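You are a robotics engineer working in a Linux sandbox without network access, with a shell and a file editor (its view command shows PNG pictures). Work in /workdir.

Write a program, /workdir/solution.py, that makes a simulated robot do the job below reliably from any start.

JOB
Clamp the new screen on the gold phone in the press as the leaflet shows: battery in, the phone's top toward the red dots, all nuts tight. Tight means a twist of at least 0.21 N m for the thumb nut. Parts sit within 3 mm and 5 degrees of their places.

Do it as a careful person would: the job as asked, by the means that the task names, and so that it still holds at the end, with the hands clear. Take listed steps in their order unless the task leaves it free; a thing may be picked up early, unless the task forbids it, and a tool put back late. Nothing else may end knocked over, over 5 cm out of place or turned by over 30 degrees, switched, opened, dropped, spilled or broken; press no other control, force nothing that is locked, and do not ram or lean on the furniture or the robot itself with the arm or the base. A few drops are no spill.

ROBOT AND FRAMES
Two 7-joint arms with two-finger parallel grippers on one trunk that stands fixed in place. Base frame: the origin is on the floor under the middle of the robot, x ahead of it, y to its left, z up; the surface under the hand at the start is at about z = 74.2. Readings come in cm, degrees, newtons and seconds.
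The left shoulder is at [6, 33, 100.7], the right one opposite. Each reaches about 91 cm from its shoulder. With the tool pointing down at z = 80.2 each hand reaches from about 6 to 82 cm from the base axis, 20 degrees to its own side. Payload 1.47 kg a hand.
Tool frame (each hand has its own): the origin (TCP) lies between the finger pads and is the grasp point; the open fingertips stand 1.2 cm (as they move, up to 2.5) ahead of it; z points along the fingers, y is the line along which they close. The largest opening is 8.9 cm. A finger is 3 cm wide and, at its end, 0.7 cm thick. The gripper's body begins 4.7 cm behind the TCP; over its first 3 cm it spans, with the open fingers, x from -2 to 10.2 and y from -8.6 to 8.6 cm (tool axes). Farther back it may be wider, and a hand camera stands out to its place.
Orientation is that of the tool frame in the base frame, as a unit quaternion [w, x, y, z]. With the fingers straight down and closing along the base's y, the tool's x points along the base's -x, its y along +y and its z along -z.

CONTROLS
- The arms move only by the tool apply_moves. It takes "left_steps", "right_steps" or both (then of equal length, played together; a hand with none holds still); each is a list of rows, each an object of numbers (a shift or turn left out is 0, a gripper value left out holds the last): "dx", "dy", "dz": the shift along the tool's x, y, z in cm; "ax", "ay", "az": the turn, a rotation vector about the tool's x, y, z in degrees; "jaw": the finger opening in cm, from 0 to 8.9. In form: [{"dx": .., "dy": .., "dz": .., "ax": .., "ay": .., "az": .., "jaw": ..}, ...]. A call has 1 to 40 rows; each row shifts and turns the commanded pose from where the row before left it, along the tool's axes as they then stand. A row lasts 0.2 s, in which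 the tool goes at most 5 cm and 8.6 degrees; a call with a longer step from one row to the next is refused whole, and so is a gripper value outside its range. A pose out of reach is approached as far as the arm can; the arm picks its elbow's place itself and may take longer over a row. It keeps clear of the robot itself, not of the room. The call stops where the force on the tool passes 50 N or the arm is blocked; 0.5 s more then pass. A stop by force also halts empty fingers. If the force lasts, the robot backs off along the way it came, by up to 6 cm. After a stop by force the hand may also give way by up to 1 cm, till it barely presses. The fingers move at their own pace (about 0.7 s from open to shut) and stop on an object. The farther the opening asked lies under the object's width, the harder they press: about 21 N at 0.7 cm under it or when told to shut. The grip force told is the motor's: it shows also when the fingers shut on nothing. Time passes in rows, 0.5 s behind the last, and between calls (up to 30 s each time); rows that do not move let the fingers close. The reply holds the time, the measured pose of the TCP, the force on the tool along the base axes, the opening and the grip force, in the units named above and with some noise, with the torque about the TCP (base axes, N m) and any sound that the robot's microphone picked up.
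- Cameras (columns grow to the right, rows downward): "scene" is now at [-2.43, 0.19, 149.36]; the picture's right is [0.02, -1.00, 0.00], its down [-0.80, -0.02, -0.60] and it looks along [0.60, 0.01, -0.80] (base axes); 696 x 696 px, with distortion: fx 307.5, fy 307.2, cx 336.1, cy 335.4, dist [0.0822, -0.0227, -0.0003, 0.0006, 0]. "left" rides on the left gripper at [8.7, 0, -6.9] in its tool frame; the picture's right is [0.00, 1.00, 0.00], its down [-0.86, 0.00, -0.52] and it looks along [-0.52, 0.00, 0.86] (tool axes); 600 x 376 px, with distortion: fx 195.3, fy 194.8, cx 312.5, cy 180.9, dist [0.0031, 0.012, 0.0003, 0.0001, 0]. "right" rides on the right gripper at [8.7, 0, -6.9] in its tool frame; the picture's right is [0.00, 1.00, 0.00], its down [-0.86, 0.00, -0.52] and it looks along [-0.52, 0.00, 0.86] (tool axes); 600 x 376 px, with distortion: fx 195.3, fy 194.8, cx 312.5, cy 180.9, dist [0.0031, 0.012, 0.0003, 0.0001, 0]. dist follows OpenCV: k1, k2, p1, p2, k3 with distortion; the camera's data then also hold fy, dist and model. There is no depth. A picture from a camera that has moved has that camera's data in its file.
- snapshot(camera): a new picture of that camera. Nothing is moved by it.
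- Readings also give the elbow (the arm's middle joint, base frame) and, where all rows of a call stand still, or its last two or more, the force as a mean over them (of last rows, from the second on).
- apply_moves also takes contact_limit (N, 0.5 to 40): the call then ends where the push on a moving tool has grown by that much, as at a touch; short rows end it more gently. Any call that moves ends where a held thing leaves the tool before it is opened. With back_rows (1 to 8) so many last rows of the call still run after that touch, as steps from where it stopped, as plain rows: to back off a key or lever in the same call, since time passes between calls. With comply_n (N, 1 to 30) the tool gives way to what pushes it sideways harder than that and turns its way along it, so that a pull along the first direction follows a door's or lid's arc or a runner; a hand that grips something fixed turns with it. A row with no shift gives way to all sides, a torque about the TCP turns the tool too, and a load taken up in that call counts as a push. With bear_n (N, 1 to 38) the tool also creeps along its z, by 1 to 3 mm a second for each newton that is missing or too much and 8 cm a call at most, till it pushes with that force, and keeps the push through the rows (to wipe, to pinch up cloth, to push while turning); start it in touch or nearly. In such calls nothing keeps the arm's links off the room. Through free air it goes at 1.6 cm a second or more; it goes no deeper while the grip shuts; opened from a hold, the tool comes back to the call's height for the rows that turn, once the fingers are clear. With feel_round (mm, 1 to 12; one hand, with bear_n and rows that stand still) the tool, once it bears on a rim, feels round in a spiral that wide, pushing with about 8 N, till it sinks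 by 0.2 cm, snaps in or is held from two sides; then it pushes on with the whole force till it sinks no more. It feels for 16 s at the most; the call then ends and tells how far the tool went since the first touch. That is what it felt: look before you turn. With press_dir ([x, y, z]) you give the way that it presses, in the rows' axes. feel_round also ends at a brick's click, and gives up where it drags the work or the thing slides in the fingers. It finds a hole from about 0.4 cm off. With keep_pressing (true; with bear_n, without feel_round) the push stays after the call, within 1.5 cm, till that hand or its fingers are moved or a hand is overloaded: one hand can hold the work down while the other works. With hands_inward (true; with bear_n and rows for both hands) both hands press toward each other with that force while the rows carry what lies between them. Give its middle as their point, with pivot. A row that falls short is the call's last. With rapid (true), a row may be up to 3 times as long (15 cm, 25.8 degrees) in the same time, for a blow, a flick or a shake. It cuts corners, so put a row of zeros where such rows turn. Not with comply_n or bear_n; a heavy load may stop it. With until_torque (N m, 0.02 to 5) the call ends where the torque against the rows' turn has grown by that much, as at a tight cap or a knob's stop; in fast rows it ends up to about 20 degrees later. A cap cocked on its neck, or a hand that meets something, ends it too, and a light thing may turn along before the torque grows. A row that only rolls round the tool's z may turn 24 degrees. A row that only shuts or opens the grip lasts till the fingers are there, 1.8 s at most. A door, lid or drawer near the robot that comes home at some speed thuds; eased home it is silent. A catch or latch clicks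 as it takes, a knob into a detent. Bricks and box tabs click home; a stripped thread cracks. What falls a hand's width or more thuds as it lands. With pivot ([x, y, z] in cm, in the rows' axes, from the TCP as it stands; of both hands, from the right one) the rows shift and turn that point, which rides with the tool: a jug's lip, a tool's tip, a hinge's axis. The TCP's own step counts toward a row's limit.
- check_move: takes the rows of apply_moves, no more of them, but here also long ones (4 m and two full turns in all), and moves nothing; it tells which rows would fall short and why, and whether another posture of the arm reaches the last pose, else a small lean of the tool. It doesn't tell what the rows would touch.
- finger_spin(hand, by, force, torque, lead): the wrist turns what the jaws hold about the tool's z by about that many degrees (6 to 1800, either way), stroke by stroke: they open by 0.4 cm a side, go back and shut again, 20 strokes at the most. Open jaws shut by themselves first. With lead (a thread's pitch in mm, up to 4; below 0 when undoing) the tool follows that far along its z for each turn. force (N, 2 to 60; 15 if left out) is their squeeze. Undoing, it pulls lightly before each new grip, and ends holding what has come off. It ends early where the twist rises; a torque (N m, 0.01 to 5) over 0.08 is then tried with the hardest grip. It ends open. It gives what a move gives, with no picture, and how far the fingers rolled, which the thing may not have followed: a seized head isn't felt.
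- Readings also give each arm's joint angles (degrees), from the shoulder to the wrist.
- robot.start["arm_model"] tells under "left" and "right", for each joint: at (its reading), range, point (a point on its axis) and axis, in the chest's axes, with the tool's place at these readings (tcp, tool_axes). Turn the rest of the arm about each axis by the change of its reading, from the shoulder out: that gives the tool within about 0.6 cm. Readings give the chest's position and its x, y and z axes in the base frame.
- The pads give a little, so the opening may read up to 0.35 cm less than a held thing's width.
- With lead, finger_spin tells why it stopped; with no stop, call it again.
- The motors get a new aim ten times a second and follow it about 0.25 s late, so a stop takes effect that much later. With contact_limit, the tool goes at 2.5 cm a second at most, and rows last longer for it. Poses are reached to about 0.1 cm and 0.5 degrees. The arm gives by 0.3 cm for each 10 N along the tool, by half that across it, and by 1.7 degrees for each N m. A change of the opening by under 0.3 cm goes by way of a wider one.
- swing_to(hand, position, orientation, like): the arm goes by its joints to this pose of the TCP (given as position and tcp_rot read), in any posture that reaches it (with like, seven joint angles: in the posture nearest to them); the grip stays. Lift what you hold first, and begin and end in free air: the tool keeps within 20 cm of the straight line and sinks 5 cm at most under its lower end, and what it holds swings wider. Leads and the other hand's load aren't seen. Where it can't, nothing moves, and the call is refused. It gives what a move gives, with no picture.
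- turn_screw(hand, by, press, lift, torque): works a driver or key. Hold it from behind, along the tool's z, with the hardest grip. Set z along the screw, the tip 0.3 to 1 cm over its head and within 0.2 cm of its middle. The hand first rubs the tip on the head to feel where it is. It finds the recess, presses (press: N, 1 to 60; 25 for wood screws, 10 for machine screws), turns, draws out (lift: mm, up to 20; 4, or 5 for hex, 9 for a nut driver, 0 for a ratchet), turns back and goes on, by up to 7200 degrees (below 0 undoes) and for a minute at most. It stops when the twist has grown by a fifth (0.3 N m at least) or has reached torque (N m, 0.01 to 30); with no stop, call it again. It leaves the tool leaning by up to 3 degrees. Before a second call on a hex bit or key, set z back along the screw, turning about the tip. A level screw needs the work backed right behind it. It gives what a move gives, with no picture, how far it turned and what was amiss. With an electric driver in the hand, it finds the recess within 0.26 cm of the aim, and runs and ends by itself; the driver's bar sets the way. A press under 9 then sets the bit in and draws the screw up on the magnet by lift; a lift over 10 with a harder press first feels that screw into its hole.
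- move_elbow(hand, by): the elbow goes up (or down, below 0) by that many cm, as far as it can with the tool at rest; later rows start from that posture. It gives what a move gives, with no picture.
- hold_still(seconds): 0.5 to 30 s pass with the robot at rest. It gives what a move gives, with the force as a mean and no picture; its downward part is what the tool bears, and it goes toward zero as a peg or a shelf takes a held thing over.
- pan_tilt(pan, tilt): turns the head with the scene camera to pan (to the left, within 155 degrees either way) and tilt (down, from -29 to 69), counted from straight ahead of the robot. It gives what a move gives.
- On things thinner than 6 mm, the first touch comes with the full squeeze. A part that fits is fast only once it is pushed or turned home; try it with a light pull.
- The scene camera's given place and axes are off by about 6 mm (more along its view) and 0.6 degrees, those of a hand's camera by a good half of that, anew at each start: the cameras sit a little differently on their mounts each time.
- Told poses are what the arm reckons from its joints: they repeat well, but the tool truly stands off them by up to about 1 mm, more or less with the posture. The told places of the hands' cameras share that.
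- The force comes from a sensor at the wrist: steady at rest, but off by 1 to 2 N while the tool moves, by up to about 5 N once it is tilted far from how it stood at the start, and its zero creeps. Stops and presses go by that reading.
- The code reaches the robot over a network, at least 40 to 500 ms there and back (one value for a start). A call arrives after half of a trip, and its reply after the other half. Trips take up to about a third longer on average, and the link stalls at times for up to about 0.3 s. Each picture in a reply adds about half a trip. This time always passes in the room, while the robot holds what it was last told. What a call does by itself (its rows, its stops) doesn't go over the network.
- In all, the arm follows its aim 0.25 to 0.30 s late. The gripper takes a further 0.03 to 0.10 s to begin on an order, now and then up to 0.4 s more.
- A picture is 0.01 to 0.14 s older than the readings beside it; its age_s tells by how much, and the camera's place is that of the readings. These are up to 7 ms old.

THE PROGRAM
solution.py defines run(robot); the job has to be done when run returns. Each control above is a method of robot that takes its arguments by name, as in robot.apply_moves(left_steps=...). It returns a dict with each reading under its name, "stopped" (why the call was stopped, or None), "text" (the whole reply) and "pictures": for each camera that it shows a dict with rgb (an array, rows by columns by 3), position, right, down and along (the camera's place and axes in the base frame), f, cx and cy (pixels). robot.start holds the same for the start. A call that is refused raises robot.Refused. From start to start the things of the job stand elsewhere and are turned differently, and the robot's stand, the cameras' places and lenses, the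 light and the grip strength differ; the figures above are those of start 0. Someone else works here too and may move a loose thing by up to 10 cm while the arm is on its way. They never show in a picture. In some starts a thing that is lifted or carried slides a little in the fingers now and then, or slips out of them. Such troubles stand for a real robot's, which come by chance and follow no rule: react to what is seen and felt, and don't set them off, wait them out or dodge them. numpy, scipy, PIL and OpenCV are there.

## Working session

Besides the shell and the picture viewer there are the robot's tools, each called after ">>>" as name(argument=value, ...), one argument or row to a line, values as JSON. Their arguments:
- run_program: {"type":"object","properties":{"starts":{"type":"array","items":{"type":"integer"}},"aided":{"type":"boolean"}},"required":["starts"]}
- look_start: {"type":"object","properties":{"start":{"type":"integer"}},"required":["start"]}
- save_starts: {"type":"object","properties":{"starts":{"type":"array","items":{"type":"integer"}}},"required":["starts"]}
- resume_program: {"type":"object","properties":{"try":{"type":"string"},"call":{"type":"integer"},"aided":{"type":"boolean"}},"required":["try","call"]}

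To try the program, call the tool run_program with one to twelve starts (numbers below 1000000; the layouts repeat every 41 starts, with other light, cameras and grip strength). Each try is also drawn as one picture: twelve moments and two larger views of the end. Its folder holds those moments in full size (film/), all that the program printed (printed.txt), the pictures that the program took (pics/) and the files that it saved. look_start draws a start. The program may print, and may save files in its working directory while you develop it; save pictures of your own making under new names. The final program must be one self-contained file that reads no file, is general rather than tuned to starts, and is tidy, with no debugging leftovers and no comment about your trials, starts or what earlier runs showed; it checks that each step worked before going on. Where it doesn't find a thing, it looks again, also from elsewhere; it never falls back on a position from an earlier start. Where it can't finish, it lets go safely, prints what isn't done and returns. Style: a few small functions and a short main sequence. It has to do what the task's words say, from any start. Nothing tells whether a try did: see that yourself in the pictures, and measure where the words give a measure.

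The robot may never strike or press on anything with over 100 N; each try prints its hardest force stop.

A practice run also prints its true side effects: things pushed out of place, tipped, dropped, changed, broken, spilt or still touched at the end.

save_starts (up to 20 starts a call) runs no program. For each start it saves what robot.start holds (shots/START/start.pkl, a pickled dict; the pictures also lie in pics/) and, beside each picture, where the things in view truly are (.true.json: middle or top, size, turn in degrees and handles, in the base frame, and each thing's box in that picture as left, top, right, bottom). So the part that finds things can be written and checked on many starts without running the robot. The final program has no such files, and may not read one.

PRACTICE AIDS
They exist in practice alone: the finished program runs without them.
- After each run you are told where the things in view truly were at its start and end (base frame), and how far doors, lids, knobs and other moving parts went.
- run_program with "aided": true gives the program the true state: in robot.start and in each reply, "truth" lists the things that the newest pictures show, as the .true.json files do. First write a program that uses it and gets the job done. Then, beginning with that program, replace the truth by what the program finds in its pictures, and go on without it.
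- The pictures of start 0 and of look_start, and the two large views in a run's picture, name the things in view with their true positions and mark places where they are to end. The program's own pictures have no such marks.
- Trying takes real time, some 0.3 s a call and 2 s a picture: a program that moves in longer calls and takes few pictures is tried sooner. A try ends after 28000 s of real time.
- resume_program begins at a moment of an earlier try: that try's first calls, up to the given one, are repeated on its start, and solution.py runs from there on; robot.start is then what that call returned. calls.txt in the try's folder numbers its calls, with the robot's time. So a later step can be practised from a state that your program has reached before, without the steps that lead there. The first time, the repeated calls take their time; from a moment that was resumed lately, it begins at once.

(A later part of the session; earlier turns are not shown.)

```bash
cd /workdir && cat src/d_arm.py src/e_bench.py
```

```text
# ---------------------------------------------------------------- the arms

DOWN = frame(roll=180)
OPEN = 8.9
STEP, TURN_STEP = 0.1, 0.573


class Trouble(Exception):
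    """A step did not work."""


def tips(width):
    """How far the fingertips stand ahead of the TCP at this opening."""
    return np.sqrt(5.5 ** 2 - (width / 2 - 0.9) ** 2) - 2.99


@functools.cache
def hand_boxes(width):
    """The fingers, their links, the body, the wrist and, last, the camera, in the tool's frame."""
    tip, y = tips(width), width / 2
    fingers = [box((-1.5, 1.5), (side * y, side * (y + thick)), (tip - end, tip - start)) for side in (1, -1)
               for thick, start, end in ((0.7, 0, 0.9), (1.4, 0.9, 4), (3.2, 4, 6.5), (4.3, 6.5, 10))]
    return fingers + [box((-2.2, 2.2), (-5.2, 5.2), (-8, -4.7)), box((-5.5, 4), (-5.2, 5.2), (-18, -8)),
                      box((-7, 7), (-7, 7), (-32, -18)), box((2, 11.2), (-1.6, 1.6), (-11, -6.2))]


def hand_at(x, y, z, yaw=0.0, tilt=0.0):
    """A tool pose with the fingers down, leaning by tilt toward the camera's side, which lies at yaw."""
    return frame(x, y, z, yaw, -tilt) @ DOWN


def raised(pose, by):
    return frame(z=by) @ pose


HOMES = {1: hand_at(-2, 33, 26), -1: hand_at(-22, -40, 27)}


class Arm:
    """One arm with its camera. Poses are counted from origin, which is the press as this arm reckons it;
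    until that is found, it is a place on the bench straight ahead."""

    def __init__(self, robot, side):
        self.robot, self.side, self.sign = robot, side, 1 if side == "left" else -1
        self.origin, self.mount_error, self.gains = frame(60, 0, 75.4), np.eye(4), np.ones(3)
        self.home, self.grip = HOMES[self.sign], None
        model = robot.start["arm_model"][side]
        chest = pose_of(np.transpose(robot.start["chest axes"]), robot.start["chest position"])
        self.points, self.axes = carry(chest, model["point"]), model["axis"] @ chest[:3, :3].T
        self.rest, self.limits = np.array(model["at"]), np.array(model["range"])
        self.rest_tool = chest @ pose_of(np.transpose(model["tool_axes"]), model["tcp"])
        self.read(robot.start)
        self.told_aim = self.told

    def read(self, reply):
        turn = Rotation.from_quat(np.roll(reply[self.side + "_tcp_rot"], -1))
        self.told = pose_of(turn.as_matrix(), reply[self.side + "_position"])
        self.width, self.joints = reply[self.side + "_grip_width"], np.array(reply[self.side + "_joint angles"])
        self.reply = reply

    @property
    def pose(self):
        return inv(self.origin) @ self.told

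    @property
    def aim(self):
        return inv(self.origin) @ self.told_aim

    @property
    def shoulder(self):
        return carry(inv(self.origin), self.points[0])

    def bearing(self, pose):
        """The direction from the shoulder to a pose."""
        x, y, _ = pose[:3, 3] - self.shoulder
        return np.degrees(np.arctan2(y, x))

    def forward(self, angles):
        """The tool's pose in the base frame, and a point and the direction of each joint's axis."""
        pose, points, axes = np.eye(4), [], []
        for point, axis, angle in zip(self.points, self.axes, np.radians(angles - self.rest)):
            points.append(carry(pose, point))
            axes.append(pose[:3, :3] @ axis)
            turn = np.eye(4)
            turn[:3, :3] = cv2.Rodrigues(axis * angle)[0]
            turn[:3, 3] = point - turn[:3, :3] @ point
            pose = pose @ turn
        return pose @ self.rest_tool, np.array(points), np.array(axes)

    def at_ease(self, angles, slack):
        """Whether the joints have some way to spare and the elbow, where it leans back, keeps off the side wall."""
        spare = np.minimum(angles - self.limits[:, 0], self.limits[:, 1] - angles)
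        leaning = -24 * np.sin(np.radians(angles[1] + 2 * slack))
        return ((spare > np.array([10, 10, 10, 2, 10, 10, 20]) * (1 - slack / 2)).all() and angles[3] > 38 - 10 * slack
                and leaning < max(2, 40.5 - self.shoulder[1]))

    def posture(self, pose, slack=0.0):
        """The joint angles that reach the pose with the elbow up, away from the other hand's home; else None.
        A slack of up to 1 lets the arm go nearer to its limits."""
        if apart(pose, HOMES[-self.sign]) < 20 - 3 * slack:
            return None
        goal, bearing, free = self.origin @ pose, self.bearing(pose), [0, 1, 3, 4, 5, 6]
        angles = np.array([-self.sign * bearing, 30, 0, 95, 0, 55, self.sign * wrap(yaw_of(pose) - bearing)])
        for _ in range(25):
            tool, points, axes = self.forward(angles)
            error = np.r_[goal[:3, 3] - tool[:3, 3], 30 * cv2.Rodrigues(goal[:3, :3] @ tool[:3, :3].T)[0].ravel()]
            if abs(error).max() < 0.05:
                return angles if self.at_ease(angles, slack) else None
            slopes = np.c_[np.cross(axes, tool[:3, 3] - points), 30 * axes].T[:, free]
            change = np.linalg.solve(slopes.T @ slopes + np.eye(6), slopes.T @ error)
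            angles[free] += np.degrees(change) / max(1, abs(change).max() / 0.5)
        return None

    def call(self, control, **arguments):
        """Runs one of the robot's controls and tells why it was stopped, if it was."""
        try:
            self.read(getattr(self.robot, control)(**arguments))
        except self.robot.Refused as refusal:
            raise Trouble(f"{control} was refused: {refusal}") from refusal
        if self.reply["stopped"] or control != "apply_moves" or "bear_n" in arguments:
            self.told_aim = self.told
        return self.reply["stopped"]

    def play(self, rows, **limits):
        return self.call("apply_moves", **{self.side + "_steps": rows}, **limits)

    def glide(self, poses, **limits):
        """Goes through the poses, one row each; tells why it was stopped, if it was."""
        for first in range(0, len(poses), 40):
            rows = []
            for pose in poses[first:first + 40]:
                step = inv(self.aim) @ pose
                row = np.round([*step[:3, 3], *turn_of(step)], 2)
                rows.append(dict(zip(("dx", "dy", "dz", "ax", "ay", "az"), row.tolist())))
                self.told_aim = self.told_aim @ pose_of(rotation_by(row[3:]), row[:3])
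            if self.play(rows, **limits):
                return self.reply["stopped"]
        return None

    def between(self, start, end, step=2.5):
        """Poses along a straight line; the hand turns the way that keeps the wrist off its stop."""
        yaws = [self.bearing(p) + wrap(yaw_of(p) - self.bearing(p)) for p in (start, end)]
        leans = [turn_of(frame(yaw=-yaw) @ p @ DOWN) for yaw, p in zip(yaws, (start, end))]
        turn = abs(yaws[1] - yaws[0]) + norm(leans[1] - leans[0])
        count = int(max(norm(end[:3, 3] - start[:3, 3]) / step - 0.01, turn / 8)) + 1
        return [frame(*place, yaw) @ pose_of(rotation_by(lean), 0) @ DOWN for place, yaw, lean in zip(
            *(np.linspace(*ends, count + 1)[1:] for ends in ((start[:3, 3], end[:3, 3]), yaws, leans)))]

    def move(self, pose, step=1.0):
        if self.glide(self.between(self.aim, pose, step)):
            raise Trouble(self.reply["stopped"])

    def align(self, pose, exactly=True):
        """Goes as near to the pose as the steps allow in which the arm takes its aim."""
        for _ in range(3 if exactly else 1):
            shift = np.round((pose - self.pose)[:3, 3] / STEP * 0.92) * STEP
            turn = np.round(turn_of(pose @ inv(self.pose)) / TURN_STEP * 0.8) * TURN_STEP
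            if not shift[:2].any() and not turn.any() and abs(shift[2]) < 0.15:
                return
            self.move(pose_of(rotation_by(turn) @ self.aim[:3, :3], self.aim[:3, 3] + shift))

    def lower(self, *stages, limit=3):
        """Sinks straight down to each (height of the TCP, row length) in turn; tells whether it touched something."""
        poses = [self.aim]
        for height, step in stages:
            if height < poses[-1][2, 3]:
                poses += self.between(poses[-1], raised(poses[-1], height - poses[-1][2, 3]), step)
        return bool(self.glide(poses[1:], contact_limit=limit))

    def bear(self, rows, **options):
        """Plays the rows while pushing lightly straight down."""
        self.play(rows, bear_n=5, press_dir=(-self.pose[2, :3]).round(3).tolist(), **options)

    def swing(self, pose):
        angles, goal = self.posture(pose), self.origin @ pose
        if angles is None:
            raise Trouble(f"the {self.side} arm cannot reach a place")
        self.call("swing_to", hand=self.side, position=goal[:3, 3].tolist(), like=angles.tolist(),
                  orientation=np.roll(Rotation.from_matrix(goal[:3, :3]).as_quat(), 1).tolist())

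    def jaw(self, width):
        self.play([{"jaw": float(np.clip(width, 0, OPEN))}, {}])

    @property
    def loaded(self):
        return self.reply[self.side + "_grasp_force"] > 4 and self.width > 0.2

    def look(self):
        picture = self.robot.snapshot(camera=self.side)["pictures"][self.side]
        camera = pose_of(np.column_stack([picture[axis] for axis in ("right", "down", "along")]), picture["position"])
        hand = carry_boxes(self.pose, hand_boxes(round(self.width, 1))[:-1])
        return View(picture, inv(self.origin) @ camera @ self.mount_error, self.pose, hand, self.gains)


# ---------------------------------------------------------------- getting about the bench

class Thing:
    """A part on the bench. Merit tells how surely it was seen, and is 0 while it has to be looked for;
    berth is where it lay at first; misses are the tool poses from which it could not be taken."""

    def __init__(self, shape, pose, merit=1.0):
        self.shape, self.pose, self.merit, self.berth, self.misses = shape, pose, merit, level(pose), []

    @property
    def boxes(self):
        return self.shape.boxes(self.pose)


class Bench:
    """The arms, the parts that lie loose and those that are in the press."""

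    def __init__(self, robot):
        self.left, self.right = self.arms = Arm(robot, "left"), Arm(robot, "right")
        self.loose, self.placed = [], []

    @property
    def busy(self):
        """The arm that is at work; the other one waits at its home."""
        return max(self.arms, key=lambda arm: apart(arm.pose, arm.home))

    def boxes(self, *but):
        """All that is known to be in the way, but for these things; the table comes first."""
        things = [thing for thing in self.placed + self.loose if thing.merit and thing not in but]
        return np.array(ROOM + PRESS_PARTS + [b for thing in things for b in thing.boxes])


def route(arm, start, goal, body, obstacles, slack=0.0):
    """The lowest way over to the goal on which the body, given in the tool's frame, stays clear; empty if none."""
    def clearance(pose):
        return gap(carry_boxes(pose, body), obstacles)

    def at_height(pose, height):
        return raised(pose, max(0.0, height - pose[2, 3]))

    needed = min(0.3, clearance(start), clearance(goal)) - 0.1
    nearer = [frame(-10) @ start, frame(-10) @ goal]
    for height, corners in itertools.product((4, 6, 8, 9.5, 11, 14, 18, 22, 27), ([], nearer[:1], nearer[1:], nearer)):
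        stops = [at_height(pose, height) for pose in (start, *corners, goal)]
        across = [pose for a, b in zip(stops, stops[1:]) for pose in arm.between(a, b)]
        up, down = arm.between(start, stops[0]), arm.between(stops[-1], goal)
        least = min(0.8, clearance(stops[0]), clearance(stops[-1])) - 0.05
        if (least > 0.3 and all(clearance(pose) > least for pose in across)
                and all(clearance(pose) > needed for pose in up + down)
                and all(arm.posture(pose, slack) is not None for pose in [stops[0], *across])):
            return up + across + down
    return []


def travel(bench, arm, goal, thing=None, load=()):
    """Takes the hand, and the thing in it whose boxes are load, to the goal; the other hand makes room."""
    for other in bench.arms:
        if other is not arm and goal is not arm.home and apart(other.pose, other.home) > 2:
            travel(bench, other, other.home)
    body, obstacles = [*hand_boxes(round(arm.width, 1)), *load], bench.boxes(thing)
    for slack, stops in itertools.product((0.5, 1.2), ([arm.aim, goal], [arm.aim, arm.home, goal])):
        legs = [route(arm, a, b, body, obstacles, slack) for a, b in zip(stops, stops[1:])]
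        if all(legs):
            break
    else:
        raise Trouble(f"no free way for the {arm.side} hand")
    if arm.glide(sum(legs, [])):
        raise Trouble(arm.reply["stopped"])
    if norm((arm.pose - goal)[:3, 3]) > 0.6:
        raise Trouble(f"the {arm.side} hand fell short")


# ---------------------------------------------------------------- finding the press and the parts

def find_press(bench):
    """Makes the press, as seen from afar, the origin of both arms."""
    for arm in bench.arms:
        arm.swing(arm.home)
        arm.gains = white_balance(arm.look().picture["rgb"])
    for arm, y in itertools.product(bench.arms, (10, -4)):
        arm.swing(hand_at(-2, y * arm.sign, 26, 0, 20))
        view = arm.look()
        for _, pose in detect(view, PRESS, frame(y=5), (18, 26), count=3):
            pose, quality = fit([view], PRESS, pose, (1, 1, 0.3, 3, 0.01, 0.01))
            if quality > 0.5:
                bench.left.origin = bench.right.origin = arm.origin @ level(pose)
                return
        arm.swing(arm.home)
    raise Trouble("the press was not found")


def solve_mount(arm, sightings, press, z_spread):
    """Fits the camera's mount error and the press's pose to the press's edges in several views."""
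    cameras = [edges.view.camera for edges in sightings]

    def misses(x):
        for edges, camera in zip(sightings, cameras):
            edges.view.camera = camera @ frame(*x[:6])
        pixels = np.concatenate([edges.misses(press @ frame(*x[6:])) for edges in sightings])
        return np.r_[soften(pixels, scale), x[8] / z_spread, 0.5 * x]

    x = np.zeros(10)
    for scale in (50, 1):
        x = least_squares(misses, x).x
    if np.median(abs(misses(x))) > 0.5:
        raise Trouble(f"the {arm.side} camera could not be set by the press")
    arm.mount_error, shift = arm.mount_error @ frame(*x[:6]), press @ frame(*x[6:])
    arm.origin = arm.origin @ shift
    for edges in sightings:
        edges.view.camera = inv(shift) @ edges.view.camera


def calibrate(bench, arm):
    """Looks at the press from several sides and touches its plate, so that hand and camera agree on where it is."""
    sightings, bearing = [], arm.bearing(np.eye(4))
    x, y = carry(frame(yaw=bearing), (-5, 0, 0))[:2]
    for z, turn, tilt in ((24, 0, 20), (14, -110, 0), (14, -40, 0), (14, 40, 0), (14, 110, 0)):
        travel(bench, arm, hand_at(x, y, z, bearing + turn, tilt))
        view = arm.look()
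        for _, pose in detect(view, PRESS, np.eye(4), (2.5, 2.5), 6, 0.15):
            pose, quality = fit([view], PRESS, pose, (0.5, 0.5, 0.7, 2, 0.7, 0.7), PRESS_PARTS[2:], reaches=(6, 4, 3, 2))
            if quality > 0.4:
                sightings.append(Edges(view, PRESS, pose, 1.5, PRESS_PARTS[2:]))
    if len(sightings) < 4:
        raise Trouble(f"the {arm.side} camera does not see the press")
    solve_mount(arm, sightings, np.eye(4), 0.1)
    arm.jaw(0)
    travel(bench, arm, hand_at(-7.2, 4.6 * arm.sign, tips(0) + 2))
    if not arm.lower((tips(0) + 0.8, 0.4), (tips(0) - 1, 0.1)):
        raise Trouble("the press's plate was not felt")
    solve_mount(arm, sightings, frame(z=arm.pose[2, 3] - tips(0)), 0.001)
    arm.move(raised(arm.aim, 9), 2.5)
    arm.jaw(OPEN)


def column(shape, pose):
    """A thing's boxes drawn up into the air over it."""
    boxes = carry_boxes(frame(z=1.5), shape.boxes(pose))
    boxes[:, 3, 2] += 1.5
    return boxes


def spot(view, shape):
    """The things of a shape that the view shows lying flat on the bench or, the flat ones, on their board."""
    eye, things, fixed = view.camera[:3, 3], [], ROOM + PRESS_PARTS[:2]
    plane = frame(eye[0], eye[1], shape.height + (TRAY if shape in FLATS else (MAT + TABLE) / 2))
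    for score, pose in detect(view, shape, plane, (27, 27), count=12 if shape is PLATE else NEEDED[shape] + 4):
        pose, quality = fit([view], shape, pose, (0.5, 0.5, 0.1, 3, 0.01, 0.01), fixed, reaches=(2, 1.5))
        beside_press = abs(pose[0, 3]) > 9.3 or abs(pose[1, 3]) > 6.5
        if quality > 0.55 and beside_press and plausible(view, shape, pose) and gap(column(shape, pose), fixed) > -0.7:
            things.append(Thing(shape, pose, score * quality * (30 / norm(pose[:3, 3] - eye)) ** 0.3))
    return things


def look_over(bench, x, y, z, tilt):
    """A view from about this place, by the nearer of the hands that get there."""
    arms = sorted(bench.arms, key=lambda arm: apart(arm.pose, frame(x, y)))
    for shift, arm in itertools.product((0, 4, -4, 8, -8, 12, -12, 16, -16), arms):
        pose = hand_at(x + shift, y, z, 0, tilt)
        if arm.posture(pose) is not None and route(arm, pose, arm.home, hand_boxes(OPEN), bench.boxes()):
            if arm.width < OPEN - 1:
                arm.move(raised(arm.aim, np.clip(10 - arm.aim[2, 3], 0, 10)), 2.5)
                arm.jaw(OPEN)
            travel(bench, arm, pose)
            return arm.look()
    raise Trouble("no hand gets to a place to look from")


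def survey(bench):
    """Looks over the whole bench for the loose things; of sightings that overlap, the surest counts."""
    seen = []
    for x, y in ((0, -16), (12, -32), (-4, -36), (-22, -34), (-22, -12), (-22, 6), (0, 4), (-4, 24)):
        view = look_over(bench, x, y, 22, 35 if x > 10 else 25)
        seen += [thing for shape in NEEDED for thing in spot(view, shape)]
    for thing in sorted(seen, key=lambda thing: -thing.merit):
        if (sum(other.shape is thing.shape for other in bench.loose) < NEEDED[thing.shape]
                and all(gap(column(thing.shape, thing.pose), column(other.shape, other.pose)) > -0.7 for other in bench.loose)):
            bench.loose.append(thing)


def locate(bench, views, thing, x, y):
    """The thing's pose and its quality as two views show it round this place, at whatever height and lean."""
    shape, blinds = thing.shape, bench.boxes(thing)
    twins = [other.pose for other in bench.loose + bench.placed if other.shape is shape and other is not thing]

    def fresh(pose):
        return all(norm(pose[:3, 3] - twin[:3, 3]) > 0.8 for twin in twins) and plausible(views[0], shape, pose)

    found = [fit(views, shape, pose, (0.5, 0.5, 0.8, 4, 8, 8), blinds, reaches=(6, 4, 3, 2))
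             for view, height in itertools.product(views, (-1.2, 0.3, 1.8, 3.3, 4.8, 6.3))
             for _, pose in detect(view, shape, frame(x, y, height + shape.height), (14, 14), count=len(twins) + 3)]
    found = sorted((result for result in found if fresh(result[0])), key=lambda result: -result[1])
    leans = [frame(pitch=pitch, roll=roll) for pitch in (0, -12, 12) for roll in (0, -15, 15)]
    found = [best_fit(views, shape, [pose @ lean for lean in leans], (0.5, 0.5, 0.5, 4, 6, 6), blinds) for pose, _ in found[:4]]
    return max((result for result in found if fresh(result[0])), key=lambda result: result[1], default=(thing.pose, 0.0))


def look_for(bench, thing):
    """Finds the thing anew: first round the place where it was last, then all over the bench."""
    places = sorted(itertools.product((-22, 0, 20), (-32, -11, 10, 30)), key=lambda place: apart(frame(*place), thing.pose))
    for x, y in [thing.pose[:2, 3], *places]:
        views = [look_over(bench, x - 4, np.clip(y, -31, 30) + aside, 15, 20) for aside in (-5, 5)]
        pose, quality = locate(bench, views, thing, x, y)
        if quality > 0.6:
            thing.pose, thing.merit = pose, quality
            return
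    raise Trouble(f"the {thing.shape.name} is not to be seen")
```

```bash
cd /workdir && cat src/f_plan.py src/g_steps.py
```

```text
# ---------------------------------------------------------------- choosing a grip

# For each shape: (direction of the tool's x, place on the part, width, depth of the fingertips, cost).
HOLDS = {STOP: [(0, 0, 0, 2.4, 1.5, 0), (90, 0, 0.3, 7.4, 1.5, 1)],
         **{shape: [(0, x, 0, 5.84, depth, abs(x)) for x in (0, 1, -1, 3, -3, 4.5, -4.5)]
            for shape, depth in ((PAD, 0.7), (PHONE, 0.75), (SCREEN, 0.6), (PLATE, 0.9))},
         BATTERY: [(0, x, 0, 3.35, 0.6, abs(x)) for x in (0, 1.5, -1.5, 3, -3)],
         BAR: [(0, x, 0, 2.0, 0.95, abs(x) / 1.5) for x in (0, 1.5, -1.5, 3.5, -3.5)],
         BUFFER: [(yaw, 0, 0, 1.9, 0.8, 0) for yaw in range(0, 180, 15)],
         NUT: [(yaw, 0, 0, 2.76, 1.15, 0) for yaw in range(0, 180, 15)]}
# (tilt of the hand, how far the pads' middle lies beside the part)
LEANS = [(0, 0), (0, 0.9), (0, -0.9), (8, 0.5), (16, 0.9), (24, 0.9), (32, 0.9), (40, 0.9), (48, 0.9),
         (-10, -0.6), (-20, -0.9), (-30, -0.9)]
HOVER, FIRST_TURN = 5.0, 200


class Grip:
    """A way to hold a part. The fingers come at the pose start, opened by room to each side, and hold it at pose,
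    both in the part's frame; a bar that they meet askew swings round between them."""

    def __init__(self, hold, side, lean, room, skew):
        (yaw, x, y, self.width, self.depth, cost), (self.tilt, aside) = hold, lean
        height = (1.5 - abs(aside)) * abs(np.sin(np.radians(self.tilt))) - self.depth
        self.yaw, self.centred = yaw + side, not (self.tilt or aside)
        self.pose = hand_at(x, y, height, self.yaw, self.tilt) @ frame(aside, 0, -tips(self.width))
        self.start = frame(x, y, yaw=skew) @ frame(-x, -y) @ self.pose
        self.opening = min(OPEN, self.width + 2 * room + abs(skew) / 11)
        self.cost = cost + abs(self.tilt) / 10 + (self.tilt < 0) + 1.2 * abs(aside) + 3 * (0.8 - room) + abs(skew) / 7


@functools.cache
def grips_for(shape):
    skews = (0, 22, -22, 45, -45) if shape is BAR else (0,)
    return [Grip(*choice) for choice in itertools.product(HOLDS[shape], (0, 180), LEANS, (0.8, 0.35), skews)]


def awkwardness(arm, tool):
    """How far the wrist is turned from its middle, as a cost."""
    return (wrap(yaw_of(tool) - arm.bearing(tool) / 2) / 110) ** 2


def workable(arm, shape, grip, tool, opening, obstacles, margin=0.12):
    """Whether the hand can come straight down to the tool pose, shut on a part there, and take that away.
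    The less the margin, the more the arm may stretch."""
    states, slack = [(0, opening), (0, grip.width), (HOVER / 2, opening), (HOVER, opening)], 0.6 * (margin < 0)
    body = hand_boxes(opening) + shape.boxes(inv(grip.pose))
    return (all(gap(carry_boxes(raised(tool, height), hand_boxes(jaw)), obstacles) > margin for height, jaw in states)
            and all(arm.posture(raised(tool, height), slack) is not None for height in (0, HOVER))
            and route(arm, raised(tool, 2), arm.home, body, obstacles, slack))


def ways_to_take(bench, thing, pose, grips, margin=0.12):
    """The arms and grips that can take the thing at this pose, the best first."""
    def cost(way):
        arm, tool = way[0], pose @ way[1].start
        missed = sum(apart(tool, miss) < 1.3 and abs(wrap(yaw_of(tool) - yaw_of(miss), 180)) < 25 for miss in thing.misses)
        return way[1].cost + awkwardness(arm, tool) + 0.3 * (arm.sign * (pose[1, 3] + 4) < 0) + 2.5 * missed

    obstacles = bench.boxes(thing)
    as_it_lies = min(0.0, gap(thing.shape.boxes(pose), obstacles)) - 0.01
    for arm, grip in sorted(itertools.product(bench.arms, grips), key=cost):
        if (gap(thing.shape.boxes(pose @ grip.start @ inv(grip.pose)), obstacles) > as_it_lies
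                and workable(arm, thing.shape, grip, pose @ grip.start, grip.opening, obstacles, margin)):
            yield arm, grip


def best_turn(bench, arm, thing, grip, seat):
    """The seat, turned to the likeness of it that suits the hand best; None if none suits it."""
    obstacles = bench.boxes(thing, *(other for other in bench.placed if other.shape in FLATS))
    lead = frame(yaw=-FIRST_TURN / 2 * (thing.shape is NUT))
    turned = sorted((seat @ frame(yaw=yaw) for yaw in range(0, 360, thing.shape.period or 15)),
                    key=lambda pose: awkwardness(arm, pose @ lead @ grip.pose))
    return next((pose for pose in turned
                 if workable(arm, thing.shape, grip, pose @ grip.pose, grip.width + 0.8, obstacles)), None)


def direct_way(bench, thing, pose, seat):
    """The arm, grip and seat's pose with which the thing goes from this pose to its seat, or None."""
    grips = [grip for grip in grips_for(thing.shape)
             if grip.centred or thing.shape is not NUT and abs(grip.tilt) <= 16]
    for arm, grip in itertools.islice(ways_to_take(bench, thing, pose, grips), 24):
        goal = best_turn(bench, arm, thing, grip, seat)
        if goal is not None:
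            return arm, grip, goal
    return None


def free_spots(bench, thing):
    """Places on the bench where the thing can be put down to be gripped anew; roomy ones that both hands reach first."""
    def room(spot):
        return gap([box((-reach, reach), (-reach, reach), (0, 9), frame(*spot[:2, 3], -1))], obstacles)

    def cost(spot):
        reached = sum(arm.posture(hand_at(*spot[:2, 3], 2, arm.bearing(spot))) is not None for arm in bench.arms)
        return apart(spot, frame(-8, -10)) / 12 - room(spot) - 3 * reached

    obstacles, reach = bench.boxes(thing)[1:], thing.shape.size[0] / 2 + 1
    spots = [frame(x, y, (TABLE + MAT) / 2 + thing.shape.height)
             for x in range(-26, 15, 4) for y in range(-35, 18, 4) if x < -16 or y < 0]
    return sorted((spot for spot in spots if room(spot) > 0), key=cost)


def ways_to_park(bench, arm, thing, grip):
    """Poses at which this grip can put the thing down; a flat one goes back onto the ribs of its board."""
    goals = [thing.berth, thing.berth @ frame(yaw=180)] * (thing.shape in FLATS)
    goals += [spot @ frame(yaw=arm.bearing(spot) + yaw - grip.yaw)
              for spot in free_spots(bench, thing) for yaw in (0, 45, -45, 90, -90)]
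    obstacles = bench.boxes(thing)
    return (goal for goal in goals if workable(arm, thing.shape, grip, goal @ grip.pose, grip.width + 0.8, obstacles))


def plan(bench, thing, seat):
    """An arm, a grip, a goal and whether that is the seat; if not, it is a spot from which the seat can be reached."""
    pose = settled(thing.pose)
    way = direct_way(bench, thing, pose, seat)
    if way:
        return *way, True
    for margin in (0.12, -0.3, -0.7):
        for arm, grip in itertools.islice(ways_to_take(bench, thing, pose, grips_for(thing.shape), margin), 6):
            for goal in itertools.islice(ways_to_park(bench, arm, thing, grip), 20):
                if direct_way(bench, thing, goal, seat):
                    return arm, grip, goal, False
    raise Trouble(f"no grip reaches the {thing.shape.name}")
# ---------------------------------------------------------------- taking and placing

SEARCH = [(0, 0), (0, 0), (0.1, 0), (-0.1, 0), (0, 0.1), (0, -0.1), (0.1, 0.1), (-0.1, -0.1), (0.1, -0.1), (-0.1, 0.1)]
BATTERY_TOP, NUT_TOP, PITCH, TORQUE = 1.0, 6.55, 1.25, 0.3


def find_again(bench, views, thing, span):
    """Corrects the thing's pose by close views; raises if it no longer lies about there."""
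    guesses = [thing.pose] + [pose for _, pose in detect(views[-1], thing.shape, thing.pose, (span, span), 9, 0.1)]
    pose, quality = best_fit(views, thing.shape, guesses, (0.4, 0.4, 0.15, 3, 1.5, 1.5), bench.boxes(thing))
    if quality < 0.5 or not plausible(views[0], thing.shape, pose):
        raise Trouble(f"the {thing.shape.name} is not where it was seen")
    thing.pose = pose


def take(bench, arm, thing, grip):
    """Grips the thing and lifts it a little; gives its pose in the tool's frame."""
    def over(height):
        return raised(settled(thing.pose) @ grip.start, height)

    arm.jaw(grip.opening)
    travel(bench, arm, over(HOVER))
    views = []
    for span, start, end, step, limit in ((1.5, HOVER, grip.depth + 0.5, 0.5, 5), (0.6, grip.depth + 0.4, 0, 0.2, 3)):
        views.append(arm.look())
        find_again(bench, views, thing, span)
        arm.align(over(start), exactly=not end)
        if arm.lower((over(end)[2, 3], step), limit=limit):
            arm.move(raised(arm.aim, max(0.0, tips(grip.width) - tips(grip.opening) - 0.15)))
        if arm.pose[2, 3] > over(end + max(0.55 * grip.depth, grip.depth - 0.5))[2, 3]:
            thing.misses.append(over(0))
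            raise Trouble(f"something is in the way to the {thing.shape.name}")
    arm.jaw(grip.width - 0.8)
    if not -0.5 < arm.width - grip.width < 0.25:
        thing.misses.append(over(0))
        arm.jaw(grip.opening)
        raise Trouble(f"the fingers did not get the {thing.shape.name}")
    off, arm.grip = inv(arm.pose) @ thing.pose @ grip.start, grip
    arm.move(raised(arm.aim, 2), 0.5)
    return frame(off[0, 3], 0, off[2, 3], pitch=turn_of(off)[1]) @ inv(grip.pose)


def in_hand(view, thing, held, grip):
    """The held thing's pose in the tool's frame, as the view shows it; it may have slid or swung between the pads."""
    def shifted(slide, sink, swing):
        return view.tool @ held @ frame(yaw=grip.yaw) @ frame(slide, 0, -sink, pitch=swing) @ frame(yaw=-grip.yaw)

    spread = (0.3, 0.1, 0.1 if thing.shape.period else 0.04, 0.5, 1.5, 0.5)
    pose, quality = fit([view], thing.shape, shifted(0, 0, 0), spread, yaw=grip.yaw)
    if quality < 0.7:
        starts = itertools.product((0, 0.4, -0.4, 0.8, -0.8, 1.2, -1.2), (0, 0.3), (0, 8, -8, 16, -16, 24, -24))
        pose, quality = best_fit([view], thing.shape, itertools.starmap(shifted, starts), spread, yaw=grip.yaw)
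    off = inv(view.tool) @ pose @ grip.pose
    slide, swing = (0.4, 6) if thing.shape is NUT else (1.3, 9)
    if quality < 0.5 or abs(off[0, 3]) > slide or abs(turn_of(off)[1]) > swing:
        raise Trouble(f"the {thing.shape.name} has moved in the fingers")
    return inv(view.tool) @ pose


def press_in(bench, view, blinds=()):
    """Where the view shows the press: the arm's reckoning differs a little from posture to posture."""
    blinds = [*blinds, *PRESS_PARTS[2:], *(b for thing in bench.placed for b in thing.boxes)]
    return fit([view], PRESS, np.eye(4), (0.1, 0.1, 0.05, 0.2, 0.01, 0.01), blinds, reaches=(3, 2, 1.5))[0]


def let_go(arm):
    grip, arm.grip = arm.grip, None
    arm.jaw(grip.width + 0.8)
    arm.move(raised(arm.aim, 1 + grip.depth), 0.7)


def drop_in(arm, shape, z, entry):
    """Lowers the tool to the height z, with the part's guides beginning entry above that; tells whether it got there."""
    slack = 1.0 if shape is BATTERY else min(0.6, entry - 0.15)
    touched = arm.lower((z + entry - 0.3, 0.1), (z + 0.6, 0.4), (z - 0.1, 0.1))
    if touched and shape not in FLATS and arm.pose[2, 3] > z + entry - 0.5:
        arm.bear([{}] * 3, feel_round=4 if shape is BUFFER else 3)
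        touched = arm.pose[2, 3] < z + slack or arm.lower((z - 0.1, 0.15))
        slack = entry - 0.8 if shape is BUFFER else slack
    return not touched or arm.pose[2, 3] < z + slack


def start_thread(arm, held, z):
    """Feels the nut onto the stud's tip and gives it a first turn; tells whether a light pull then meets the thread."""
    arm.lower((z - 0.8, 0.1))
    arm.bear([{}] * 3, feel_round=3)
    turn = dict(zip(("ax", "ay", "az"), (-8 * arm.pose[2, :3]).round(2).tolist()))
    arm.bear([turn] * (FIRST_TURN // 8), pivot=carry(held, (0, 0, -1.2)).round(2).tolist())
    arm.move(raised(arm.aim, 0.1))
    stopped = arm.glide(arm.between(arm.aim, raised(arm.aim, 0.6), 0.1), contact_limit=3)
    return bool(stopped) and arm.loaded


def insert(bench, arm, thing, held, seat, guides):
    """Brings the held thing over its guides, whose top is at the given height, and into them."""
    entry = guides + thing.shape.height - seat[2, 3]
    travel(bench, arm, raised(seat, entry + 0.8) @ inv(held), thing, thing.shape.boxes(held))
    for offset in SEARCH[:None if thing.shape in FLATS else 4]:
        view = arm.look()
        held = in_hand(view, thing, held, arm.grip)
        goal = press_in(bench, view, thing.shape.boxes(view.tool @ held)) @ frame(*offset) @ seat @ inv(held)
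        arm.align(raised(goal, entry + 0.4))
        z, start = goal[2, 3], arm.aim
        if start_thread(arm, held, z + entry) if thing.shape is NUT else drop_in(arm, thing.shape, z, entry):
            return
        if not arm.loaded:
            raise Trouble(f"the {thing.shape.name} has left the fingers")
        arm.move(raised(arm.aim, start[2, 3] - arm.aim[2, 3]))
        arm.move(start)
    raise Trouble(f"the {thing.shape.name} does not go in")


def put_down(bench, arm, thing, goal, held, load):
    """Sets the held thing down at about this pose, by touch."""
    tool = goal @ inv(held)
    travel(bench, arm, raised(tool, 2), thing, load)
    arm.lower((tool[2, 3] + 0.6, 0.3), (tool[2, 3] - 0.6, 0.15))
    thing.pose = goal
    let_go(arm)


def bring(bench, thing, seat, guides):
    """One trip with the thing; tells whether that was to its seat, and not only to a handier place."""
    arm, grip, goal, direct = plan(bench, thing, seat)
    held = take(bench, arm, thing, grip)
    if direct:
        insert(bench, arm, thing, held, goal, guides)
        thing.pose = goal
        let_go(arm)
    else:
        put_down(bench, arm, thing, goal, held, thing.shape.boxes(held))
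    return direct


def recover(bench, thing):
    """Puts the thing down if a hand still holds it, and looks where it has got to."""
    for arm in bench.arms:
        if arm.grip and arm.loaded:
            goal, held = next(ways_to_park(bench, arm, thing, arm.grip), thing.berth), inv(arm.grip.pose)
            put_down(bench, arm, thing, goal, held, thing.shape.boxes(frame(z=1.5) @ held))
        elif arm.grip:
            thing.pose, arm.grip = arm.pose, None
    look_for(bench, thing)


# ---------------------------------------------------------------- finishing and checking a step

def hand_over(bench, thing, opening):
    """Brings an upright hand, opened so far, over a thing in the press; the hand that is there is taken first."""
    arm = bench.busy
    if apart(arm.pose, thing.pose) > 2 or lean_of(arm.pose) > 7:
        grips = [grip for grip in grips_for(thing.shape) if grip.centred]
        arm, grip = next(ways_to_take(bench, thing, level(thing.pose), grips, -0.7), (None, None))
        if arm is None:
            raise Trouble(f"no hand gets over the {thing.shape.name}")
        arm.jaw(opening)
        travel(bench, arm, raised(level(thing.pose) @ grip.pose, grip.depth + 2))
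    arm.jaw(opening)
    return arm


def bed_in(bench, battery, seat):
    """Feels whether the battery lies on the floor of its bay, and rubs it off the brim if it does not."""
    arm, z = hand_over(bench, battery, 0), BATTERY_TOP + tips(0)
    arm.align(hand_at(*seat[:2, 3], z + 1.2, yaw_of(arm.pose)))
    for reach in (2, 4, 0):
        arm.lower((z + 0.6, 0.3), (z - 0.4, 0.1))
        bedded = arm.pose[2, 3] < z + 0.15
        if not bedded and reach:
            arm.bear([{}] * 3, feel_round=reach)
        arm.move(raised(arm.aim, z + 1.2 - arm.aim[2, 3]))
        if bedded:
            return arm.jaw(5)
    raise Trouble("the battery is not down in its bay")


def tighten(bench, nut, seat):
    """Turns the nut on this seat until it is tight; tells by how many degrees the last go turned it."""
    opening, z = NUT.size[0] + 1.4, NUT_TOP - 0.95 + tips(NUT.size[0])
    arm = hand_over(bench, nut, opening)
    arm.align(hand_at(*seat[:2, 3], arm.pose[2, 3], yaw_of(arm.pose)))
    for _ in range(6):
        if arm.lower((z, 0.3), limit=5):
            raise Trouble("something is in the way to a thumb nut")
        arm.align(hand_at(*seat[:2, 3], z, yaw_of(arm.pose)))
        tight = "torque" in (arm.call("finger_spin", hand=arm.side, by=1800, lead=PITCH, torque=TORQUE) or "")
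        turned = arm.reply["fingers rolled"]
        arm.jaw(opening)
        if tight:
            arm.move(raised(arm.aim, 2.2), 0.7)
            return turned
    raise Trouble("a thumb nut does not get tight")


def miss_of(thing, seat):
    """How far, in cm and degrees, the thing is off its seat, given that it may look the same when turned."""
    off = inv(seat) @ thing.pose
    yaw = wrap(yaw_of(off), thing.shape.period) if thing.shape.period else 0
    return off[:3, 3], np.hypot(yaw, lean_of(off))


def sits(thing, seat):
    shift, turn = miss_of(thing, seat)
    return norm(shift) < 0.3 and turn < 4


def check_seat(bench, thing, seat):
    """Looks whether the thing sits on its seat."""
    arm = bench.busy
    arm.move(raised(arm.aim, 3), 2.5)
    view = arm.look()
    press = press_in(bench, view, thing.shape.boxes(seat))
    blinds = PRESS_PARTS[2:] + [b for other in bench.placed if other.shape is STOP for b in other.boxes]
    spread = (0.3, 0.3, 0.02 if thing.shape is BATTERY else 0.15, 2, 1, 1)
    pose, quality = fit([view], thing.shape, press @ seat, spread, blinds)
    thing.pose = inv(press) @ pose
    if quality < 0.4 or not sits(thing, seat):
        raise Trouble(f"the {thing.shape.name} does not sit right")


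def fell_in(thing, seat):
    """Whether the thing already lies on its seat, or so near it that bedding it in or tightening it does the rest."""
    shift, turn = miss_of(thing, seat)
    return sits(thing, seat) or thing.shape in (BATTERY, NUT) and norm(shift[:2]) < 0.45 and turn < 12


def install(bench, shape, seat, guides):
    """Brings a loose thing of this shape to its seat."""
    if not any(thing.shape is shape for thing in bench.loose):
        bench.loose.append(Thing(shape, frame(0, 24 if shape in FLATS else -20, TRAY + shape.height), merit=0.0))
    thing = min((thing for thing in bench.loose if thing.shape is shape), key=lambda thing: apart(thing.pose, seat))
    for _ in range(8):
        try:
            if not thing.merit:
                recover(bench, thing)
            there = sits(thing, seat)
            if fell_in(thing, seat) or bring(bench, thing, seat, guides):
                if shape is BATTERY:
                    bed_in(bench, thing, seat)
                if shape is NUT:
                    tighten(bench, thing, seat)
                if not there:
                    check_seat(bench, thing, seat)
                bench.loose.remove(thing)
                return bench.placed.append(thing)
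        except Trouble as trouble:
            print("Trying again:", trouble)
            thing.merit = 0.0
    raise Trouble(f"the {shape.name} is not in place")


def steps(bench):
    """The leaflet's steps as (shape, seat, height of the top of its guides)."""
    for side in (1, -1):
        yield STOP, frame(7.45 * side, 0, STOP_TOP, 90 * side), PIN_TOP
    yield PAD, frame(z=0.5), STOP_TOP
    yield PHONE, frame(z=1.1), STOP_TOP
    phone = bench.placed[3].pose
    yield BATTERY, frame(*phone[:2, 3], BATTERY_TOP, yaw_of(phone)) @ frame(-0.48, -0.87), 1.4
    for shape, top in ((SCREEN, 1.4), (PAD, 1.9), (PLATE, 2.9)):
        yield shape, frame(z=top), STOP_TOP
    for side in (1, -1):
        yield BAR, frame(3.8 * side, 0, 4.1, 90), STUD_TOP
    for shape, top in ((BUFFER, 5.1), (NUT, NUT_TOP)):
        for x, y in STUDS:
            yield shape, frame(x, y, top), STUD_TOP


def go_round(bench):
    """Tightens the nuts in turn until none goes any farther: each one eases the others as it presses the stack."""
    for _ in range(3):
        if max(tighten(bench, nut, frame(x, y)) for nut, (x, y) in zip(bench.placed[-4:], STUDS)) < 25:
            return


def withdraw(bench):
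    """Takes both hands up and away; what one still holds, it first sets down under itself."""
    for arm in bench.arms:
        try:
            if arm.loaded:
                arm.lower((TABLE + tips(arm.width), 0.4))
                arm.jaw(arm.width + 1)
            if apart(arm.pose, arm.home) > 2:
                arm.move(raised(arm.aim, max(0.0, 12 - arm.aim[2, 3])), 2)
                travel(bench, arm, arm.home)
        except Trouble as trouble:
            print(f"The {arm.side} hand is not back:", trouble)


def run(robot):
    bench = Bench(robot)
    try:
        find_press(bench)
        for arm in bench.arms:
            calibrate(bench, arm)
        survey(bench)
        for shape, seat, guides in steps(bench):
            install(bench, shape, seat, guides)
        go_round(bench)
    except Trouble as trouble:
        print("The job is not done:", trouble)
    withdraw(bench)
```

```bash
cd /workdir && ls dev && cat dev/build.py dev/ed.py dev/lint.py && cat src/h*.py 2>/dev/null; cat dev/hooks.py 2>/dev/null | head -150
```

```text
build.py
cal0.pkl
crop.py
ed.py
hooks.py
k1.py
lib0.py
lib1.py
lint.py
m1.py
m2.pkl
m2.py
m3.py
m4.py
m5.py
m6.py
m7.py
m8.py
nuts.pkl
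r.py
refine.py
sheet.py
t1.py
t2.py
t3.py
t4.py
t5.py
t6.py
top.py
v0.py
x1.py
"""build.py [final] [resume RUN STEP] [until N] [extra FILE]"""
import sys,glob,pickle,base64
a=sys.argv[1:]
s=''.join(open(f).read().rstrip('\n')+'\n\n\n' for f in sorted(glob.glob('src/*.py'))).rstrip('\n')+'\n'
if 'final' not in a:
    r='None'
    if 'resume' in a:
        n,*kk=a[a.index('resume')+1].split('_'); d=glob.glob(f"runs/{int(n):03d}_start"+(kk[0] if kk else '*'))[0]; L=pickle.load(open(d+'/log.pkl','rb')); k=int(a[a.index('resume')+2])
        c,st=[x for x in L['states'] if len(x[1]['placed'])==k][0]
        r=f"pickle.loads(base64.b64decode({base64.b64encode(pickle.dumps(dict(call=c,state=st,start=L['start'])))!r}))"
        print('resume',d,'call',c)
    s+=open('dev/hooks.py').read()+f"RESUME = {r}\nUNTIL = {a[a.index('until')+1] if 'until' in a else 99}\n"
    s+=f"EXTRA = {open(a[a.index('extra')+1]).read()!r}\n" if 'extra' in a else "EXTRA = None\n"
open('solution.py','w').write(s); compile(s,'solution.py','exec'); print(len(s.splitlines()),'lines')
def sub(f,a,b,n=1):
    f={'a':'src/a_geometry.py','b':'src/b_models.py','c':'src/c_vision.py','d':'src/d_arm.py','e':'src/e_bench.py','f':'src/f_plan.py','g':'src/g_steps.py','h':'dev/hooks.py'}.get(f,f)
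    s=open(f).read(); assert a in s,(f,a); open(f,'w').write(s.replace(a,b) if n==0 else s.replace(a,b,n))
"""undefined / unused global names in the final build"""
import symtable,builtins,glob,ast,re
s=''.join(open(f).read().rstrip('\n')+'\n\n\n' for f in sorted(glob.glob('src/*.py')))
t=symtable.symtable(s,'s','exec'); top={x.get_name() for x in t.get_symbols() if x.is_assigned() or x.is_imported() or x.is_namespace()}
used=set()
def walk(t):
    for x in t.get_symbols():
        if x.is_referenced() and (x.is_global() or t.get_type()=='module'):
            used.add(x.get_name())
            if x.get_name() not in top and not hasattr(builtins,x.get_name()): print('undefined',x.get_name(),'in',t.get_name())
        if t.get_type()=='function' and x.is_local() and not x.is_referenced() and x.get_name() not in('_','self','.0') and not any(x.get_name() in [y.get_name() for y in c.get_symbols()] or c.get_children() for c in t.get_children()): print('unused local',x.get_name(),'in',t.get_name())
    for c in t.get_children(): walk(c)
walk(t); print('unused',top-used-{'run'})
for i,l in enumerate(s.splitlines()):
    if len(l)>122: print('long',i+1,len(l),l[:60])
print(len(s.splitlines()),'lines')


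# ======================================================== DEVELOPMENT HOOKS (never in the final build)
import pickle, base64, time, sys, traceback
np.set_printoptions(precision=2, suppress=True, linewidth=170)
_print = print
LINES = []
def print(*a, loud=None):
    t = ' '.join(str(x) for x in a); LINES.append(t)
    if loud or (loud is None and not t.startswith(' ')) or t.startswith('  !!'): _print(t[:500])
LOG = dict(views={}, fits=[], states=[], calls=[]); CALLS = [0]; BENCH = [None]
def show(T): return np.r_[T[:3, 3], yaw_of(T), lean_of(T)]
def pack(bench):
    return dict(arms=[(a.origin, a.mount_error, a.gains) for a in bench.arms],
                loose=[(t.shape.name, t.pose, t.merit, t.berth) for t in bench.loose],
                placed=[(t.shape.name, t.pose, t.merit) for t in bench.placed])
def unpack(bench, s):
    by = {sh.name: sh for sh in NEEDED}
    for a, (o, m, g) in zip(bench.arms, s['arms']): a.origin, a.mount_error, a.gains = o, m, g
    bench.loose = [Thing(by[x[0]], x[1], x[2]) for x in s['loose']]
    for t, x in zip(bench.loose, s['loose']):
        if len(x) > 3: t.berth = x[3]
    bench.placed = [Thing(by[n], p, m) for n, p, m in s['placed']]
_call = Arm.call
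def call(self, control, **kw):
    r = _call(self, control, **kw); CALLS[0] += 1
    f = [fr.name for fr in traceback.extract_stack()[:-1] if fr.name not in ('call', 'play', 'glide', 'run', 'wrapped', '_run')][-3:]
    rep = self.reply; s = self.side
    line = (f"#{CALLS[0]} t{rep['t']:.0f} {s[0]} {control if control != 'apply_moves' else ''}{'/'.join(f)} {show(self.pose)} w{self.width} g{rep[s + '_grasp_force']}"
            f" F{rep[s + '_force']} T{rep[s + '_wrist_torque']}" + (f" STOP {r}" if r else ''))
    line = line.split('; the commanded')[0].replace('the force on the tool changed by as much as was asked', 'touch').replace('stopped in ', '').replace('<module>/', '').replace('install/', '').replace('bring/', '')
    LOG['calls'].append((CALLS[0], line, rep['text'], self.pose, self.joints, rep[s + '_elbow'], s))
    print('   ', line)
    if control not in ('apply_moves', 'swing_to') or 'bear_n' in kw: print('      ', {k: v for k, v in rep.items() if not k.startswith(('left', 'right', 'chest', 'head', 'text', 'pictures', 'truth', 'stopped'))})
    return r
Arm.call = call
_look = Arm.look
def look(self):
    v = _look(self); CALLS[0] += 1; v.n = CALLS[0]
    LOG['views'][v.n] = dict(side=self.side, picture={k: x for k, x in v.picture.items() if k != 'rgb'}, camera=v.camera, tool=v.tool,
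                             blinds=v.blinds, gains=self.gains, width=self.width, who=sys._getframe(1).f_code.co_name)
    return v
Arm.look = look
_fit = fit
def fit(views, shape, guess, spread, blinds=(), *a, **kw):
    pose, q = _fit(views, shape, guess, spread, blinds, *a, **kw); who = [f.name for f in traceback.extract_stack()[:-1] if f.name not in ('<genexpr>', '<listcomp>', 'best_fit')][-1]
    if who not in ('spot', 'locate') and not MANY[0]:
        LOG['fits'].append(dict(who=who, views=[v.n for v in views], shape=shape.name, guess=guess, pose=pose, q=q, blinds=np.array(blinds, np.float32)))
        d = inv(guess) @ pose
        print(f"    fit {who} {[v.n for v in views]} {shape.name} q{q:.2f} {show(pose)[:4]} d{d[:3, 3]} {turn_of(d).round(1)}")
    return pose, q
MANY = [0]
_best_fit = best_fit
def best_fit(views, shape, guesses, spread, blinds=(), *a, **kw):
    guesses = list(guesses); MANY[0] = 1; who = [f.name for f in traceback.extract_stack()[:-1] if f.name not in ('<genexpr>', '<listcomp>')][-1]
    try: pose, q = _best_fit(views, shape, guesses, spread, blinds, *a, **kw)
    finally: MANY[0] = 0
    LOG['fits'].append(dict(who=who, views=[v.n for v in views], shape=shape.name, guess=guesses[0], pose=pose, q=q, blinds=np.array(blinds, np.float32)))
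    d = inv(guesses[0]) @ pose
    print(f"    best {who} {[v.n for v in views]} {shape.name} q{q:.2f} {show(pose)} d{d[:3, 3]} {turn_of(d).round(1)}")
    return pose, q
def traced(name, after=None):
    f = globals()[name]
    def wrapped(*a, **kw):
        try: r = f(*a, **kw)
        except Trouble as e:
            print(f'  !! {name}: {e}'); raise
        if after: after(r, *a)
        return r
    globals()[name] = wrapped
def stock(r, bench, *a):
    for t in sorted(bench.loose, key=lambda t: t.shape.name): print('    stock', t.shape.name, show(t.pose)[:4], round(t.merit, 2))
traced('survey', stock)
traced('calibrate', lambda r, b, a: print('  calibrated', a.side, show(a.origin), a.mount_error[:3, 3], turn_of(a.mount_error), a.gains))
traced('plan', lambda r, b, t, *a: print('  plan', t.shape.name, show(t.pose)[:4], r[0].side, 'yaw', r[1].yaw, 'tilt', r[1].tilt, 'open', r[1].opening, '->', show(r[2])[:4], r[3]))
traced('look_for', lambda r, b, t: print(' found', t.shape.name, show(t.pose), round(t.merit, 2), 'call', CALLS[0], loud=True))
traced('tighten', lambda r, *a: print('  tightened', r))
traced('take', lambda r, b, a, *x: print('  took', a.width, r[:3, 3]))
traced('insert', lambda r, b, a, t, *x: print('  inserted', show(a.pose)))
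_install = install
def install(bench, shape, *a):
    if len(bench.placed) > SKIP[0]:
        SKIP[0] += 1; return
    SKIP[0] += 1
    if len(bench.placed) >= UNTIL: raise Trouble('until')
    LOG['states'].append((CALLS[0], pack(bench))); pickle.dump(LOG, open('log.pkl', 'wb'))
    print(f" == step {len(bench.placed)} {shape.name} call {CALLS[0]} t {bench.left.reply['t']:.0f}/{bench.right.reply['t']:.0f} real {time.time() - T0[0]:.0f}")
    return _install(bench, shape, *a)
SKIP = [0]; T0 = [0]
_Bench = Bench
def Bench(robot):
    if RESUME: robot.start.update({k: v for k, v in RESUME['start'].items() if k not in robot.start})
    LOG['start'] = {k: robot.start[k] for k in ('arm_model', 'chest axes', 'chest position')}
    b = BENCH[0] = _Bench(robot)
    if RESUME: unpack(b, RESUME['state']); CALLS[0] = RESUME['call']
    return b
_run = run
def run(robot):
    global find_press, calibrate, survey
    T0[0] = time.time(); SKIP[0] = 0; CALLS[0] = 0
    for k in ('fits', 'states', 'calls'): LOG[k] = []
    LOG['views'] = {}; LINES.clear()
    if RESUME:
        find_press = calibrate = lambda *a: None
        real = survey
        def survey(bench):
            global survey
            survey = real
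    try:
        if not (EXTRA and UNTIL == 0): _run(robot)
        else: Bench(robot)
        if EXTRA: exec(EXTRA, dict(globals(), robot=robot, bench=BENCH[0]))
    except Exception as e:
        tb = traceback.extract_tb(e.__traceback__)
        print('CRASH', repr(e), [(f.name, f.lineno) for f in tb][-6:])
    finally:
        LOG['states'].append((CALLS[0], pack(BENCH[0]))); pickle.dump(LOG, open('log.pkl', 'wb'))
        print('end call', CALLS[0], 'real', round(time.time() - T0[0])); open('log.txt', 'w').write('\n'.join(LINES) + '\n')
```

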